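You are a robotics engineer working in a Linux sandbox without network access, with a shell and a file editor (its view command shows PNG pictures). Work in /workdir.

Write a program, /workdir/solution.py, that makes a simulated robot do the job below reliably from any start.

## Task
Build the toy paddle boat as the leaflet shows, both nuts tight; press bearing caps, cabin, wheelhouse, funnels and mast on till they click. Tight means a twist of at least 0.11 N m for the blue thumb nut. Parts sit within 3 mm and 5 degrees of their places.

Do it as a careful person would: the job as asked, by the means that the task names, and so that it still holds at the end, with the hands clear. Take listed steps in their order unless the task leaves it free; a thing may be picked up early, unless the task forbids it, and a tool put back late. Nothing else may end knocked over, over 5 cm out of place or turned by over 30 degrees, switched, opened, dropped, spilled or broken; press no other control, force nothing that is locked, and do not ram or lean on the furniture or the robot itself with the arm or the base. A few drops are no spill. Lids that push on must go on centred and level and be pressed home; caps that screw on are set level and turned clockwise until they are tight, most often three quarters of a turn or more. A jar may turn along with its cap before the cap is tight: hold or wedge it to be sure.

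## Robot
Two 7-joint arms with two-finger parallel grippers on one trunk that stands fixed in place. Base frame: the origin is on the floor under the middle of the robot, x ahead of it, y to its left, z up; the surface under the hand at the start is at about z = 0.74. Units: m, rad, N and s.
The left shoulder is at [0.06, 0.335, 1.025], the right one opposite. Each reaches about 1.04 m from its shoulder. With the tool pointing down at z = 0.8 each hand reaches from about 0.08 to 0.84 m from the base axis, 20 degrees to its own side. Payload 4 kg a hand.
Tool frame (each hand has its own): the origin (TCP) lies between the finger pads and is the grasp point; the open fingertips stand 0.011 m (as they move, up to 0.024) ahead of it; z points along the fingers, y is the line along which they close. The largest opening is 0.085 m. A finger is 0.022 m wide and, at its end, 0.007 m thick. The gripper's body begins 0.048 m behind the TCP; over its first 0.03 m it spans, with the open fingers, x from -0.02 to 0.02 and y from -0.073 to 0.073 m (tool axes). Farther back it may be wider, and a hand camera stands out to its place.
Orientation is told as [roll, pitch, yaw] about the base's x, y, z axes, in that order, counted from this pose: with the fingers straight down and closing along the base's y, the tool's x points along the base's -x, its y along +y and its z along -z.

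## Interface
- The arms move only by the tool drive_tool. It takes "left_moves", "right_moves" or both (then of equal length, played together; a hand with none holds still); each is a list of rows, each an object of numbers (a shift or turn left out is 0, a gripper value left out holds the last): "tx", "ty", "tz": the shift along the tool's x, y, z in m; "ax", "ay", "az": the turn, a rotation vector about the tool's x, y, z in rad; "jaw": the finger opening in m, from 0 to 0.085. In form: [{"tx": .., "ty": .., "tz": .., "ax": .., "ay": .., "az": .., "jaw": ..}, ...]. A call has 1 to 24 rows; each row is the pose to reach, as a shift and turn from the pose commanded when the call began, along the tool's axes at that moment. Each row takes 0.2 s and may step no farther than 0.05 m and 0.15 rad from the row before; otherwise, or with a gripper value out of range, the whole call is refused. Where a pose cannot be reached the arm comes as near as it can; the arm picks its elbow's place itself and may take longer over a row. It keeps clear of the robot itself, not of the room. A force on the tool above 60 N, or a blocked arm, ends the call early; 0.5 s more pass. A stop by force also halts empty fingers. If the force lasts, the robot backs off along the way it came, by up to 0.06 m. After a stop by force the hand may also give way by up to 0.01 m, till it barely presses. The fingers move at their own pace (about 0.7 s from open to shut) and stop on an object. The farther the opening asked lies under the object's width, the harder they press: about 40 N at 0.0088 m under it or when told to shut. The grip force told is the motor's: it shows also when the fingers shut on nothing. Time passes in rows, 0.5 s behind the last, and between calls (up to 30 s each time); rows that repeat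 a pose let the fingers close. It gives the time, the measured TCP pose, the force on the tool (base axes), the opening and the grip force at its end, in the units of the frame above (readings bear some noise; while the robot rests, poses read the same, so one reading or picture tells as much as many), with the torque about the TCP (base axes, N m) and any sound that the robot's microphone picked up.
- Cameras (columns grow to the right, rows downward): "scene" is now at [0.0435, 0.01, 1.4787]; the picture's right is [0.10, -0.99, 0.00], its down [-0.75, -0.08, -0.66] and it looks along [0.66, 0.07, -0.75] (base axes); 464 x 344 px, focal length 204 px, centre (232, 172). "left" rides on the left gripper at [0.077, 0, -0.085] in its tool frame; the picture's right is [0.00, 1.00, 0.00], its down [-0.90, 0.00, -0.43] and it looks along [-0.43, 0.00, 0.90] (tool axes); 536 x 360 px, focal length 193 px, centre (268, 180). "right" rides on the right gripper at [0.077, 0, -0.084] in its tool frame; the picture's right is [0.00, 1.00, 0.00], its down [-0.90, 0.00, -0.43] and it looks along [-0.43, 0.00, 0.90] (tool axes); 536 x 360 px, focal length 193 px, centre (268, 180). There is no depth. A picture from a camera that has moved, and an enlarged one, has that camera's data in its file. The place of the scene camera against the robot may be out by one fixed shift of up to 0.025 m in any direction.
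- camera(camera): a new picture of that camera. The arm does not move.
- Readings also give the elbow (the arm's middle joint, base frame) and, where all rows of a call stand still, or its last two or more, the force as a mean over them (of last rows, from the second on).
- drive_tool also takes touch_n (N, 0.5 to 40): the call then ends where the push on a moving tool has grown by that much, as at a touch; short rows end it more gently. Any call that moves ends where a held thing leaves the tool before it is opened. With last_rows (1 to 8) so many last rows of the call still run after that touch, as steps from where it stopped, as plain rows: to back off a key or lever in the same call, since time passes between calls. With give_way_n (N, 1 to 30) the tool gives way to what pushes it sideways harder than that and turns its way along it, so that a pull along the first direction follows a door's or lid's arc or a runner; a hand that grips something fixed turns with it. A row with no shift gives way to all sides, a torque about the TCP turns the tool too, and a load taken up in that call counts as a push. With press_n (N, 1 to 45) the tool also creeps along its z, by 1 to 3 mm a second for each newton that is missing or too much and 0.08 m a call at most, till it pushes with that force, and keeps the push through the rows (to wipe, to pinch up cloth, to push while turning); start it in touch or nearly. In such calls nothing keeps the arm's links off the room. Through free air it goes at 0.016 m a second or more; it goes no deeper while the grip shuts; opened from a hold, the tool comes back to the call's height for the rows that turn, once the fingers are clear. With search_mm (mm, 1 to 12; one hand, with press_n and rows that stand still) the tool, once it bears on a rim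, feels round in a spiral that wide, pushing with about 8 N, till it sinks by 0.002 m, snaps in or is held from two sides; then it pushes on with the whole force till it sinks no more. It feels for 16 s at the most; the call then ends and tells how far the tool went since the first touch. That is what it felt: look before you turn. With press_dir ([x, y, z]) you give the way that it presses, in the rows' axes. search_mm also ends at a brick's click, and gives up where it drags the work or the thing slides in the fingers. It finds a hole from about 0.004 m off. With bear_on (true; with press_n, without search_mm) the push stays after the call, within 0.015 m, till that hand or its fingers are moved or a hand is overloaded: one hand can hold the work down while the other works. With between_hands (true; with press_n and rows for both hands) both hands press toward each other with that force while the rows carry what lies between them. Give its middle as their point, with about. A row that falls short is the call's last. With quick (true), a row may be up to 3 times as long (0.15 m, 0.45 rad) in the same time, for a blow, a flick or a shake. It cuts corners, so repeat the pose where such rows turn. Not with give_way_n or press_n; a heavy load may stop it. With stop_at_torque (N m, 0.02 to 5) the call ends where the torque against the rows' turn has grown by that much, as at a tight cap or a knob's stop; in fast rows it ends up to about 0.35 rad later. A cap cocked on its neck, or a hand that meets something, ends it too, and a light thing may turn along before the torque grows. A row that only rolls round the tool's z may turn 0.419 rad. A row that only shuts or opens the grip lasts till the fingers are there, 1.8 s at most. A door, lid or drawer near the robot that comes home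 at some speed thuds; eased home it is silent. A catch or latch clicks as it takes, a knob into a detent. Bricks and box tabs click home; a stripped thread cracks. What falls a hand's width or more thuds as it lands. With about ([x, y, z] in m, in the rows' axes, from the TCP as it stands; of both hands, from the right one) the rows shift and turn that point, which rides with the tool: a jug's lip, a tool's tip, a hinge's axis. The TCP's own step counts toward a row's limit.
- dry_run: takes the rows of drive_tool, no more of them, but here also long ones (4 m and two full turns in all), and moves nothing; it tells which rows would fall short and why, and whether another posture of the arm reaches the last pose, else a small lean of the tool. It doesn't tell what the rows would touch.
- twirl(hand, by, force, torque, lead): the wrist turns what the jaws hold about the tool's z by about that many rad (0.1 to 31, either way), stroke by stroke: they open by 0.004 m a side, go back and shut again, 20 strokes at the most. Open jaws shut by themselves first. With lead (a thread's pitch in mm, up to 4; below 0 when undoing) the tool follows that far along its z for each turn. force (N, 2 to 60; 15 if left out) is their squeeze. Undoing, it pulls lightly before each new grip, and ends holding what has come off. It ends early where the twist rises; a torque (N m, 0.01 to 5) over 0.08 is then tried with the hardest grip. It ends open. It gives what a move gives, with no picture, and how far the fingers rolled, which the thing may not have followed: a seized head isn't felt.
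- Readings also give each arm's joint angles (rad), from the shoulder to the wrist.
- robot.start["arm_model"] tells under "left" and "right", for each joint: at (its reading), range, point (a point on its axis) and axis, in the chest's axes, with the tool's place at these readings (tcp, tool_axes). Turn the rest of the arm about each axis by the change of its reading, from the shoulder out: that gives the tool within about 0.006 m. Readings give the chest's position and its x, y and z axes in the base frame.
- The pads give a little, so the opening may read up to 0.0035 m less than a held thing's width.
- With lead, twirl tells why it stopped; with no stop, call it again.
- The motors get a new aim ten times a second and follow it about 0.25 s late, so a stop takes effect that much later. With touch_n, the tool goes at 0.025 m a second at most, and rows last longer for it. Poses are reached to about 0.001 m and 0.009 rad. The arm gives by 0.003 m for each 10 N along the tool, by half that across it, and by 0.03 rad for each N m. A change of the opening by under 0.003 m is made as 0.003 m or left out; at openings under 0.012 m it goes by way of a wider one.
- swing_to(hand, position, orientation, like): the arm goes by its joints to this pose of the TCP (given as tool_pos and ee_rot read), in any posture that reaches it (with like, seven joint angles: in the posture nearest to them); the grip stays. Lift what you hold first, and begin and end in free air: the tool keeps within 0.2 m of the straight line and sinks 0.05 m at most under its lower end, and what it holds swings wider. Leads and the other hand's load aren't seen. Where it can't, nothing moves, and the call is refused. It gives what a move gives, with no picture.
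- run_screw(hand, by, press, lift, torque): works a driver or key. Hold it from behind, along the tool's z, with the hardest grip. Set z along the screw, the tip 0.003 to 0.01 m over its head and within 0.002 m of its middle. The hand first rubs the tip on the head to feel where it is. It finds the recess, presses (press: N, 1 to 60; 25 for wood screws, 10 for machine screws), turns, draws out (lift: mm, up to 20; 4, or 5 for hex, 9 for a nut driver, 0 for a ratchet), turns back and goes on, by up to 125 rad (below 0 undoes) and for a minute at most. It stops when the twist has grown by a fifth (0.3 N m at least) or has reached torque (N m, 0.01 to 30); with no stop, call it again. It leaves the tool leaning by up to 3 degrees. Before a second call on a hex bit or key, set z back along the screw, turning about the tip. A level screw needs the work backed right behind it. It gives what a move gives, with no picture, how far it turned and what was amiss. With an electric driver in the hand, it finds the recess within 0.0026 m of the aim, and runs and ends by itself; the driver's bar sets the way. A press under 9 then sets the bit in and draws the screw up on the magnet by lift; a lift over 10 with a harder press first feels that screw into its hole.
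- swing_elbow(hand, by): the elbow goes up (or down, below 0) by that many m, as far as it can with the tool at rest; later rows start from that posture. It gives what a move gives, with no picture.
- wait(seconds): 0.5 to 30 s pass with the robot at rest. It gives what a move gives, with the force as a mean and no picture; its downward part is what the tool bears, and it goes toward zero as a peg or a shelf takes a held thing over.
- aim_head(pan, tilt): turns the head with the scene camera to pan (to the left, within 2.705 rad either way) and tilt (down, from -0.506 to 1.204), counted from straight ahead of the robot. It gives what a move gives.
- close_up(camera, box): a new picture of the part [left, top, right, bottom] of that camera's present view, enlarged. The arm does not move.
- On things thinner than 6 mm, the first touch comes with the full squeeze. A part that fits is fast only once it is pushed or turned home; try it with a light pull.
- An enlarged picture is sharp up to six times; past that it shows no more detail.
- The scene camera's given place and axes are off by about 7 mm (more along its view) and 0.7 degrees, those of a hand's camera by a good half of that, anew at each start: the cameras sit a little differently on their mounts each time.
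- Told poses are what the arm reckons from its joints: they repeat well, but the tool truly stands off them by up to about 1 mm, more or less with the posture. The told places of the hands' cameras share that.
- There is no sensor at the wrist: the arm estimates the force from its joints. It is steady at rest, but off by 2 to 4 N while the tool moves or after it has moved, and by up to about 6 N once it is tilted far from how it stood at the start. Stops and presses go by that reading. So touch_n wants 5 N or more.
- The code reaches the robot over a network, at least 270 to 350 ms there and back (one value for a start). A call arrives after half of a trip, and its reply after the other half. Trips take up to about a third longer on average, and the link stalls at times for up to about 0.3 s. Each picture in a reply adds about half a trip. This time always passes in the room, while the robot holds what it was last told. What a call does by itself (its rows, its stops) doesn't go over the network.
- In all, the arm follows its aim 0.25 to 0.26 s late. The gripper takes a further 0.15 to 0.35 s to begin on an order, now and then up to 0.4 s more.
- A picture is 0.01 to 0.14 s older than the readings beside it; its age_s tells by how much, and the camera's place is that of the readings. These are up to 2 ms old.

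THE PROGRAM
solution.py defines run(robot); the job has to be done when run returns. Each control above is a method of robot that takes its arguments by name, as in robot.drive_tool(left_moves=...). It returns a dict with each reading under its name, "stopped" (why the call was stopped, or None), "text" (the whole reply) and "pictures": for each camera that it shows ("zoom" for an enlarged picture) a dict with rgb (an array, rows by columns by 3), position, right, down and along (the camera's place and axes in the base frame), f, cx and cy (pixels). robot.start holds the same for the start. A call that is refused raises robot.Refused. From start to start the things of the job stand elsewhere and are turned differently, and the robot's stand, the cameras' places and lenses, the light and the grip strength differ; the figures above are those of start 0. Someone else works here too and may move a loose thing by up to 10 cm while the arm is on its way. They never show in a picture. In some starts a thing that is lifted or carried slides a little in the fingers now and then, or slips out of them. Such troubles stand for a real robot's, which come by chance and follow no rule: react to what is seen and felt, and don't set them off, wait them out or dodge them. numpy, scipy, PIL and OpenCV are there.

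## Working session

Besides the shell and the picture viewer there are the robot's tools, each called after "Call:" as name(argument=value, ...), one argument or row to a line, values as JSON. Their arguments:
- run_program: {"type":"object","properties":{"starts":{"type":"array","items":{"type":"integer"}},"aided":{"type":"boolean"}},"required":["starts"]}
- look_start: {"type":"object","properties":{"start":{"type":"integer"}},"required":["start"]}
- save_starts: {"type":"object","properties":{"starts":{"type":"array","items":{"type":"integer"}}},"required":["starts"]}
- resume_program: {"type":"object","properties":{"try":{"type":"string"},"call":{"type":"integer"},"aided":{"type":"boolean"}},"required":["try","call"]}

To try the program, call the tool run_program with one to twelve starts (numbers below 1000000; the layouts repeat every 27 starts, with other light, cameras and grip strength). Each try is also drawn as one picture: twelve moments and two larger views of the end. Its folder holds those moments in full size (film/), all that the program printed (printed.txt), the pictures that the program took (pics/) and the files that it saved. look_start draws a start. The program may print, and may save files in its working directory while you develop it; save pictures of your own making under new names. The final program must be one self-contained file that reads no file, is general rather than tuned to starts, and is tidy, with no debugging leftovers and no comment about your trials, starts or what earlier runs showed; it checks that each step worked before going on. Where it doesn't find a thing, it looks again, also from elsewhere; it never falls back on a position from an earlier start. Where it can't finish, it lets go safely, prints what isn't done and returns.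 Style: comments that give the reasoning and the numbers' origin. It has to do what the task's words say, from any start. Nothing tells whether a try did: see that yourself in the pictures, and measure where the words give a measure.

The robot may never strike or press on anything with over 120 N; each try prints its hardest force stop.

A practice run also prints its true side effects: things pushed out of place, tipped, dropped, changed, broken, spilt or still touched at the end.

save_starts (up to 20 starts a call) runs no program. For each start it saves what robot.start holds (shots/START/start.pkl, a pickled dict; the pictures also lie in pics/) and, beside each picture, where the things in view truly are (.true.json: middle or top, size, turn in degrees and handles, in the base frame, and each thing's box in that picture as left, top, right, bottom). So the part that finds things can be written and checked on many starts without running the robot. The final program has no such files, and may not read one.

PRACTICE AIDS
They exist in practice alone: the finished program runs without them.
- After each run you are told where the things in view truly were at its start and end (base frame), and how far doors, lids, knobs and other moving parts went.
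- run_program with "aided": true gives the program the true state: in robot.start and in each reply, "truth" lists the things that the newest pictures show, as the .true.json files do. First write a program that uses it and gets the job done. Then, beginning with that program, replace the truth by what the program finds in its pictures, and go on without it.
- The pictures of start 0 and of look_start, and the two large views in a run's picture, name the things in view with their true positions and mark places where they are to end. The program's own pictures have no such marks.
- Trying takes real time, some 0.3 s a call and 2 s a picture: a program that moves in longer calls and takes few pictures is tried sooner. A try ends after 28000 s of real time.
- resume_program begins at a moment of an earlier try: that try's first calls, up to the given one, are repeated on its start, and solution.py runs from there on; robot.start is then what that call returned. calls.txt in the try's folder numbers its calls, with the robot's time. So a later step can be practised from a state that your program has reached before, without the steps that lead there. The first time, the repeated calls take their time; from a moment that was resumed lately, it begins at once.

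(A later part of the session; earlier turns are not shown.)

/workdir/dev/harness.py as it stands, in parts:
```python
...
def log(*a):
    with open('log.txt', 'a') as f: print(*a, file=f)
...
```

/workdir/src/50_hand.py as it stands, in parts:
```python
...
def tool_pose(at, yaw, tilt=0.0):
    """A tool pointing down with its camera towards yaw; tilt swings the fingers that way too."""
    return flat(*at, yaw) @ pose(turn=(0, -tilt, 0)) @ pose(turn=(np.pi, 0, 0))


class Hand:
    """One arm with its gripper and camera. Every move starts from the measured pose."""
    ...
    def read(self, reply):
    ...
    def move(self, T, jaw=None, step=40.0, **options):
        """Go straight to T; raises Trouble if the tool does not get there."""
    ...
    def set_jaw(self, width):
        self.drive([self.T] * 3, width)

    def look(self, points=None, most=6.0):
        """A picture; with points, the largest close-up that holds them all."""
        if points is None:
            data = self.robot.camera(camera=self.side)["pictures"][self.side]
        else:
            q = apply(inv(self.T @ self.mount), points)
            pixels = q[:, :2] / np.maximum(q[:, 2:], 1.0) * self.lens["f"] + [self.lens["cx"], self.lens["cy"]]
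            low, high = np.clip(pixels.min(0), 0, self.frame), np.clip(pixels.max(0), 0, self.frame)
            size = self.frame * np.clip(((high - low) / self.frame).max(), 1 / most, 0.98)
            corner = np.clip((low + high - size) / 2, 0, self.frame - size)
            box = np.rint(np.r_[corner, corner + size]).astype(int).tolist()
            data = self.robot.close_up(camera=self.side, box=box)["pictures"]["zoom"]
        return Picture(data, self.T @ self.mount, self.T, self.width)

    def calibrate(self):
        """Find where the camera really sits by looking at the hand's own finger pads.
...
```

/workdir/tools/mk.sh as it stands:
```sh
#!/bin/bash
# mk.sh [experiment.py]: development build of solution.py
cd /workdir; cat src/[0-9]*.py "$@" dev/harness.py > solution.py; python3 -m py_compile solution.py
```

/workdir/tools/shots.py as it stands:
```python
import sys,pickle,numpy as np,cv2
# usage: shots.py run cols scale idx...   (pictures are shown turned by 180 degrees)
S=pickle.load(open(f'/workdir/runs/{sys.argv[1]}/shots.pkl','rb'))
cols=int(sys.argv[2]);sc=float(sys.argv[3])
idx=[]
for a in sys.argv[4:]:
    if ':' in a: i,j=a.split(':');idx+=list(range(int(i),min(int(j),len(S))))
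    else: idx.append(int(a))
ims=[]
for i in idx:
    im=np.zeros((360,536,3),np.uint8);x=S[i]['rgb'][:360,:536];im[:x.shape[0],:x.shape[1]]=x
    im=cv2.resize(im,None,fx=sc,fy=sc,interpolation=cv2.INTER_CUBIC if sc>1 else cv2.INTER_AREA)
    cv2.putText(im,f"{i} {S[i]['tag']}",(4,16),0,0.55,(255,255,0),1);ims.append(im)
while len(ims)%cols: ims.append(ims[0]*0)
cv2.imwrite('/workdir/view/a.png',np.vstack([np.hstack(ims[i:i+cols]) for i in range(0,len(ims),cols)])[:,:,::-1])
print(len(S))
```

View /workdir/start0/pics/000_scene.png

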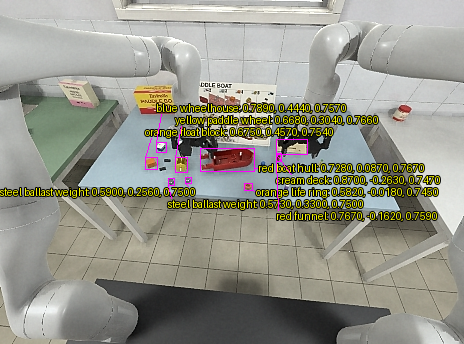

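```bash
cd /workdir && ls runs runs/010_start3 && cat runs/010_start3/log.txt | cut -c1-220 | head -50 && python3 tools/shots.py 010_start3 3 0.9 4:9 13:17 && python3 -c "
import json;d=json.load(open('shots/3/pics/000_scene.true.json'));print(json.dumps(d)[:1500])"
```

```text
runs:
002_start0
003_start0
003_start1
003_start2
003_start3
004_start0
005_start0
006_start0
007_start3
007_start3_cal.pkl
008_start3
009_start3
010_start3

runs/010_start3:
calls.pkl
calls.txt
film
film.png
log.txt
pics
printed.txt
shots.pkl
solution.py
roll sign 1.0 [-0.1   0.22 -0.58  1.55  0.12  1.41  2.65] 735.2187888208914 309.50025848131367
  #1 t=4.8 l drive {'n': 20, 'd': [-158.8, 93.3, -30.6, -2713.5], 'jaw': 0.085} -> [ 575.9  285.9 1106.1] F [-1.3, -2.2, -0.6] Tz -0.01 w 85.1 0.2  
  #2 t=6.5 l drive {'n': 4, 'd': [16.7, -22.6, 2.0, -407.6], 'jaw': 0.085} -> [ 600.6  299.9 1109.2] F [-1.9, -0.8, 0.8] Tz -0.03 w 85.1 0.1  
roll sign -1.0 [-0.27  0.55 -0.87  1.49  0.43  1.3   2.49] 735.1628711972623 309.50042003202515
  #3 t=11.4 r drive {'n': 20, 'd': [-83.9, -81.7, -97.2, 2714.0], 'jaw': 0.085} -> [ 587.2 -287.5 1095.3] F [-0.9, -1.9, 2.1] Tz 0.18 w 85.1 0.0  
  #4 t=13.1 r drive {'n': 4, 'd': [9.6, 17.8, -11.2, 409.7], 'jaw': 0.085} -> [ 600.1 -300.4 1110.2] F [-0.3, -1.8, 1.2] Tz 0.3 w 85.1 0.0  
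  #5 picture 0 zoom 2.0
  #6 t=15.3 l drive {'n': 3, 'd': [0.0, 0.0, 0.0, 0.0], 'jaw': 0.085} -> [ 600.5  300.1 1109.4] F [-2.2, -1.0, 0.9] Tz 0.02 w 85.1 0.1  
  #7 picture 1 zoom 4.2
  #8 picture 2 zoom 4.2
  #9 t=18.6 l drive {'n': 3, 'd': [0.0, 0.0, 0.0, 0.0], 'jaw': 0.025} -> [ 600.5  300.  1109.4] F [-2.2, -0.9, 1.0] Tz 0.03 w 24.4 0.1  
  #10 picture 3 zoom 4.9
cal left 0.949928469241774 [ 76.79   2.16 -80.27] [-440.3     2.08  897.85] [  5.18 999.99   0.22] 5.048770427703857
  #11 t=21.4 l drive {'n': 3, 'd': [0.0, 0.0, 0.0, 0.0], 'jaw': 0.085} -> [ 600.5  300.  1109.4] F [-2.2, -1.0, 1.0] Tz 0.01 w 85.1 0.0  
  #12 picture 4 zoom 1.0
  #13 picture 5 zoom 3.0
  #14 picture 6 zoom 2.8
  #15 t=25.2 l drive {'n': 7, 'd': [67.1, 169.7, 91.8, -3.3], 'jaw': None} -> [ 689.7  129.7 1039.8] F [-0.4, -1.2, -1.0] Tz 0.04 w 85.1 0.1  
  #16 picture 7 zoom 1.0
  #17 picture 8 zoom 1.0
  #18 t=28.6 l drive {'n': 8, 'd': [-109.0, -220.8, -69.5, 2.3], 'jaw': None} -> [ 560.3  350.5 1049.5] F [-1.1, -1.5, -0.6] Tz 0.08 w 85.1 0.1  
  #19 picture 9 zoom 2.0
  #20 t=30.9 r drive {'n': 3, 'd': [0.0, 0.0, 0.0, 0.0], 'jaw': 0.085} -> [ 600.1 -300.4 1110.4] F [0.5, -1.6, 1.6] Tz 0.22 w 85.1 0.0  
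  #21 picture 10 zoom 4.3
  #22 picture 11 zoom 4.3
  #23 t=34.4 r drive {'n': 3, 'd': [0.0, 0.0, 0.0, 0.0], 'jaw': 0.025} -> [ 600.1 -300.4 1110.4] F [0.6, -1.5, 1.7] Tz 0.22 w 25.3 0.1  
  #24 picture 12 zoom 5.1
cal right 0.9269340974212035 [ 74.37  -3.84 -83.89] [-429.24   -6.    903.17] [ -6.59 999.97   3.51] 5.2291646003723145
  #25 t=37.4 r drive {'n': 3, 'd': [0.0, 0.0, 0.0, 0.0], 'jaw': 0.085} -> [ 600.1 -300.4 1110.4] F [0.6, -1.6, 1.7] Tz 0.24 w 85.1 0.1  
  #26 picture 13 zoom 1.0
  #27 picture 14 zoom 3.0
  #28 picture 15 zoom 2.7
  #29 t=41.1 r drive {'n': 7, 'd': [66.5, -170.6, 92.3, 0.7], 'jaw': None} -> [ 689.8 -129.7 1039.6] F [-0.6, -0.4, 2.3] Tz 0.27 w 85.1 0.0  
  #30 picture 16 zoom 1.0
  #31 t=44.2 r drive {'n': 8, 'd': [-108.2, 220.5, -71.6, -3.4], 'jaw': None} -> [ 559.8 -350.6 1051.1] F [-0.3, -1.3, 2.4] Tz 0.19 w 85.1 0.0  
17
{"time_s": 0.0, "things": [{"name": "red boat hull", "centre": [0.699, 0.085, 0.767], "size": [0.264, 0.096, 0.054], "yaw": -79.0, "tilt": 0, "foot_top_z": [0.74, 0.794], "box": [190, 187, 247, 211]}, {"name": "steel ballast weight", "centre": [0.558, 0.145, 0.75], "size": [0.024, 0.024, 0.02], "yaw": -74.0, "tilt": 0, "foot_top_z": [0.74, 0.76], "box": [199, 221, 205, 229]}, {"name": "steel ballast weight", "centre": [0.596, 0.228, 0.75], "size": [0.024, 0.024, 0.02], "yaw": -88.0, "tilt": 0, "foot_top_z": [0.74, 0.76], "box": [182, 214, 188, 221]}, {"name": "orange float block", "centre": [0.576, 0.415, 0.754], "size": [0.042, 0.036, 0.028], "yaw": -109.0, "tilt": 0, "foot_top_z": [0.74, 0.768], "box": [133, 213, 147, 225]}, {"name": "yellow paddle wheel", "centre": [0.717, 0.287, 0.766], "size": [0.054, 0.08, 0.054], "yaw": -86.0, "tilt": 11, "foot_top_z": [0.735, 0.798], "box": [170, 188, 182, 201]}, {"name": "cream deck",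 "centre": [0.821, -0.189, 0.747], "size": [0.209, 0.096, 0.015], "yaw": -96.0, "tilt": 0, "foot_top_z": [0.74, 0.755], "box": [253, 176, 292, 192]}, {"name": "green sailor", "centre": [0.719, -0.24, 0.758], "size": [0.018, 0.018, 0.036], "yaw": -126.0, "tilt": 0, "foot_top_z": [0.74, 0.776]}, {"name": "purple sailor", "centre": [0.636, -0.183, 0.758], "size": [0.018, 0.018, 0.036], "yaw": -89.0, "tilt": 0, "foot_top_z": [0.74, 0.776]}, {"name": "orange life ring", "centre": [0.591, -0.101, 0.745], "size": [0.033, 0.033, 0.01], "yaw": -124.0, "tilt": 0, 
```

View /workdir/view/a.png

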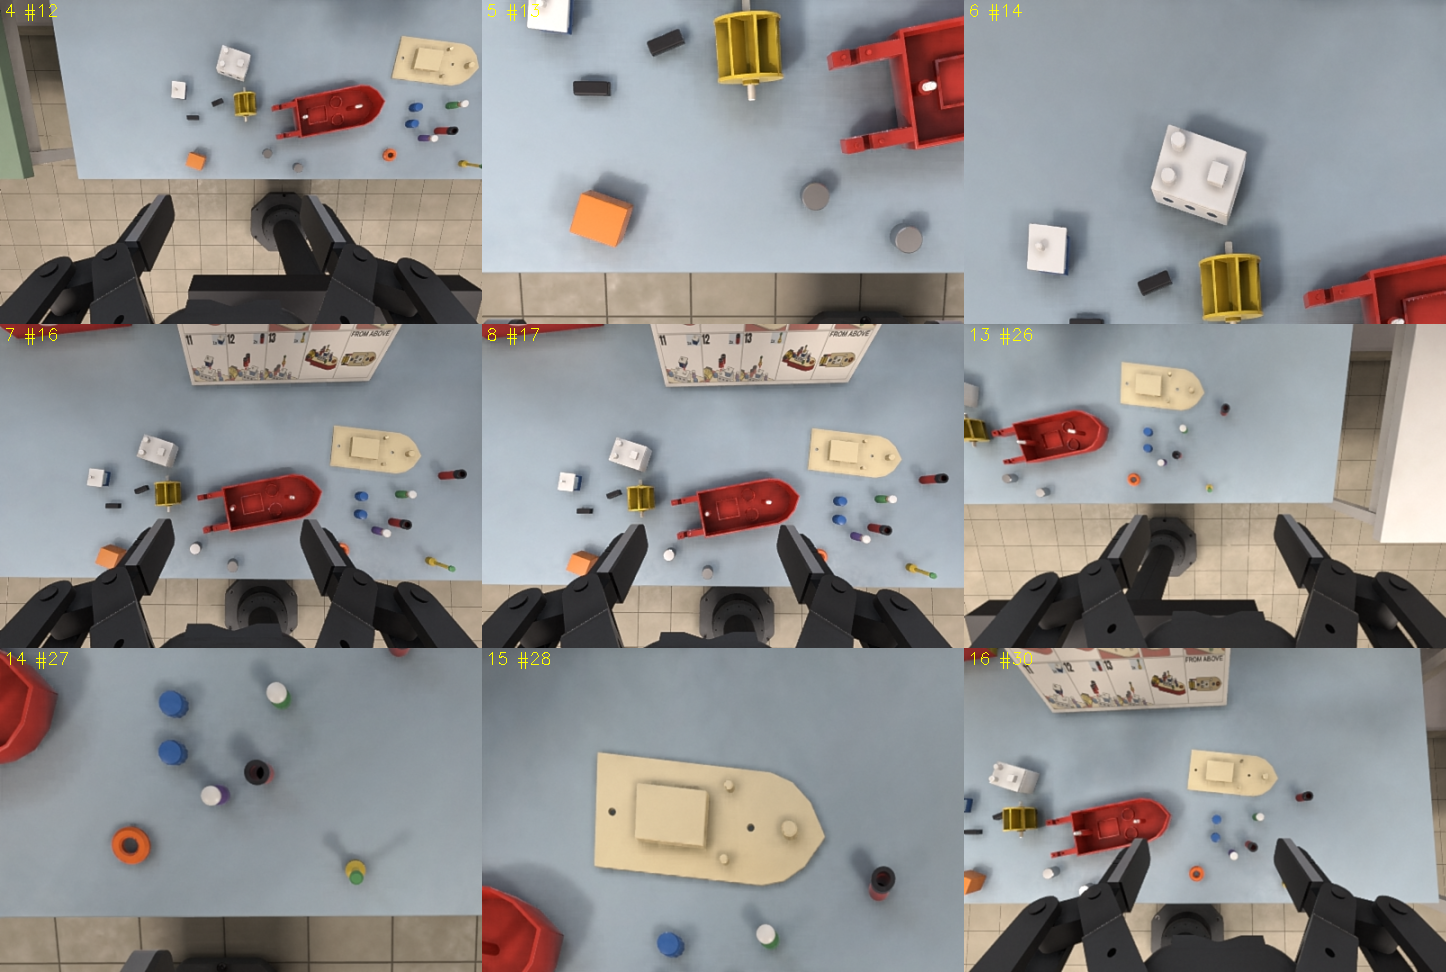

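```bash
cd /workdir && cat > /tmp/m.py <<'E'
import cv2,numpy as np
ims=[]
for s in range(20):
    im=cv2.imread(f'shots/{s}/pics/000_scene.png')[60:230,90:380]
    im=cv2.resize(im,None,fx=1.1,fy=1.1,interpolation=cv2.INTER_CUBIC);cv2.putText(im,str(s),(4,16),0,0.55,(0,0,255),2);ims.append(im)
cv2.imwrite('view/a.png',np.vstack([np.hstack(ims[i:i+5]) for i in range(0,20,5)]))
E
python3 /tmp/m.py; python3 - <<'E'
import json,glob
for s in range(20):
    seen={}
    for f in glob.glob(f'/workdir/shots/{s}/pics/*.true.json'):
        for t in json.load(open(f))['things']:
            if any(k in t['name'] for k in ('leaf','box','instr','cart')): seen[t['name']]=(t.get('centre'),t['size'],t['yaw'],t['tilt'])
    if seen: print(s,seen)
E
```

```text
(no output)
```

View /workdir/view/a.png

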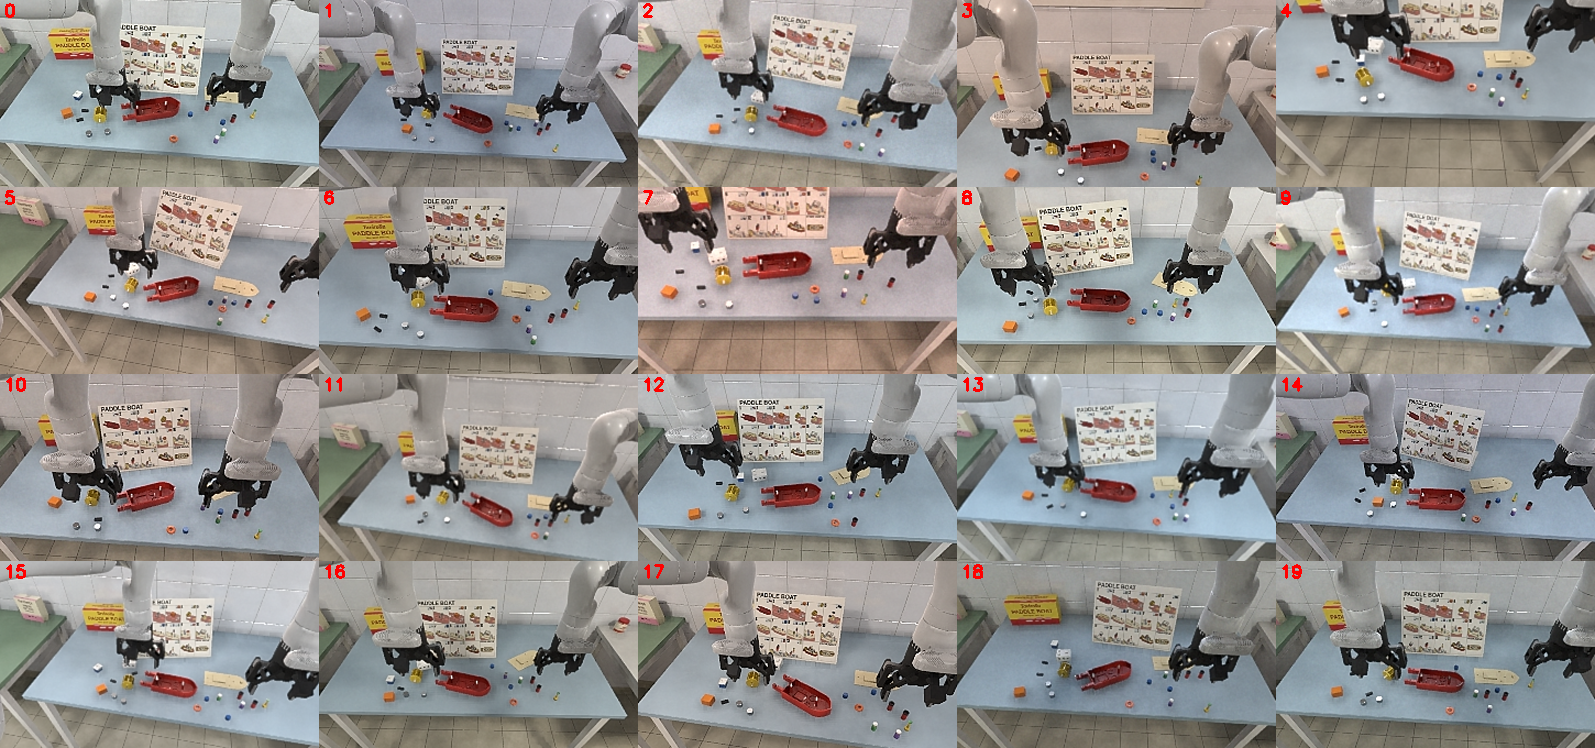

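```bash
cd /workdir && python3 - <<'E'
s=open('src/50_hand.py').read()
s=s.replace("size = self.frame * np.clip(((high - low) / self.frame).max(), 1 / most, 0.98)","size = self.frame * np.clip(((high - low + 8) / self.frame).max(), 1 / most, 0.98)")
open('src/50_hand.py','w').write(s)
E
cat > dev/e5.py <<'E'
def run(robot):
    H=[Hand(robot,s) for s in('left','right')]
    for h in H:
        h.move(tool_pose((700,260*h.sign,1030),0,0.55),jaw=85)
    for h in H:
        t=time.time();s=h.calibrate();log('cal',h.side,s,h.mount[:3,3],h.mount[:3,2]*1e3,h.mount[:3,0]*1e3,time.time()-t)
        h.set_jaw(85)
        h.look()
    H[1].look(np.array([[900,-130,740],[900,100,740],[980,-130,850],[980,100,850.]]))
    for h in H:
        for y in (h.sign*120+60, h.sign*250+60+(0 if h.sign>0 else -60)):
            h.move(tool_pose((600,y,1110),0,0.28))
            for x in(625,835):
                h.look(np.array([[x-125,y-190,740],[x+125,y+190,740.]]))
        h.move(tool_pose((560,380*h.sign,1110),0,0.28))
E
tools/mk.sh dev/e5.py
```

```text
(no output)
```

Call:
run_program(
  starts=[0],
  aided=true,
)

```text
start 0: the program ran to its end; ended at 45 s after 35 calls; force stops 0; side effects: none; picture: runs/011_start0/film.png
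truly, at the start (base frame, m): red boat hull middle [0.728, 0.087, 0.767], turned -74.0 degrees; steel ballast weight middle [0.59, 0.256, 0.75], turned -108.0 degrees; steel ballast weight middle [0.573, 0.33, 0.75], turned -107.0 degrees; orange float block middle [0.675, 0.457, 0.754], turned -58.0 degrees; yellow paddle wheel middle [0.668, 0.304, 0.766], turned -80.0 degrees; cream deck middle [0.87, -0.263, 0.747], turned -92.0 degrees; green sailor middle [0.626, -0.22, 0.758], turned -110.0 degrees; purple sailor middle [0.586, -0.188, 0.758], turned -70.0 degrees; orange life ring middle [0.582, -0.018, 0.745], turned -80.0 degrees; black bearing cap middle [0.649, 0.393, 0.746], turned -65.0 degrees; black bearing cap middle [0.704, 0.387, 0.746], turned -87.0 degrees; blue thumb nut middle [0.723, -0.087, 0.749], turned -63.0 degrees; blue thumb nut middle [0.689, -0.226, 0.749], turned -72.0 degrees; white cabin middle [0.798, 0.317, 0.761], turned -76.0 degrees; blue wheelhouse middle [0.789, 0.444, 0.757], turned -106.0 degrees; red funnel middle [0.767, -0.162, 0.759], turned -72.0 degrees
truly, at the end (base frame, m): red boat hull middle [0.728, 0.087, 0.767], turned -74.0 degrees; steel ballast weight middle [0.59, 0.256, 0.75], turned -108.0 degrees; steel ballast weight middle [0.573, 0.33, 0.75], turned -107.0 degrees; orange float block middle [0.675, 0.457, 0.754], turned -58.0 degrees; yellow paddle wheel middle [0.668, 0.304, 0.766], turned -80.0 degrees; cream deck middle [0.87, -0.263, 0.747], turned -92.0 degrees; green sailor middle [0.626, -0.22, 0.758], turned -110.0 degrees; purple sailor middle [0.586, -0.188, 0.758], turned -70.0 degrees; orange life ring middle [0.582, -0.018, 0.745], turned -80.0 degrees; black bearing cap middle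 [0.649, 0.393, 0.746], turned -65.0 degrees; black bearing cap middle [0.704, 0.387, 0.746], turned -87.0 degrees; blue thumb nut middle [0.723, -0.087, 0.749], turned -63.0 degrees; blue thumb nut middle [0.689, -0.226, 0.749], turned -72.0 degrees; white cabin middle [0.798, 0.317, 0.761], turned -76.0 degrees; blue wheelhouse middle [0.789, 0.444, 0.757], turned -106.0 degrees; red funnel middle [0.767, -0.162, 0.759], turned -72.0 degrees
```

```bash
cd /workdir && grep -v '  #' runs/011_start0/log.txt; python3 tools/shots.py 011_start0 4 0.7 0:20
```

```text
cal left 0.9369127516778524 [ 80.9    3.97 -89.42] [-424.17   -0.96  905.58] [  -2.39 1000.     -0.06] 5.141370058059692
cal right 0.9142091152815014 [ 79.56   1.11 -87.35] [-424.83   -2.5   905.27] [  2.53 999.99   3.95] 5.463065147399902
19
```

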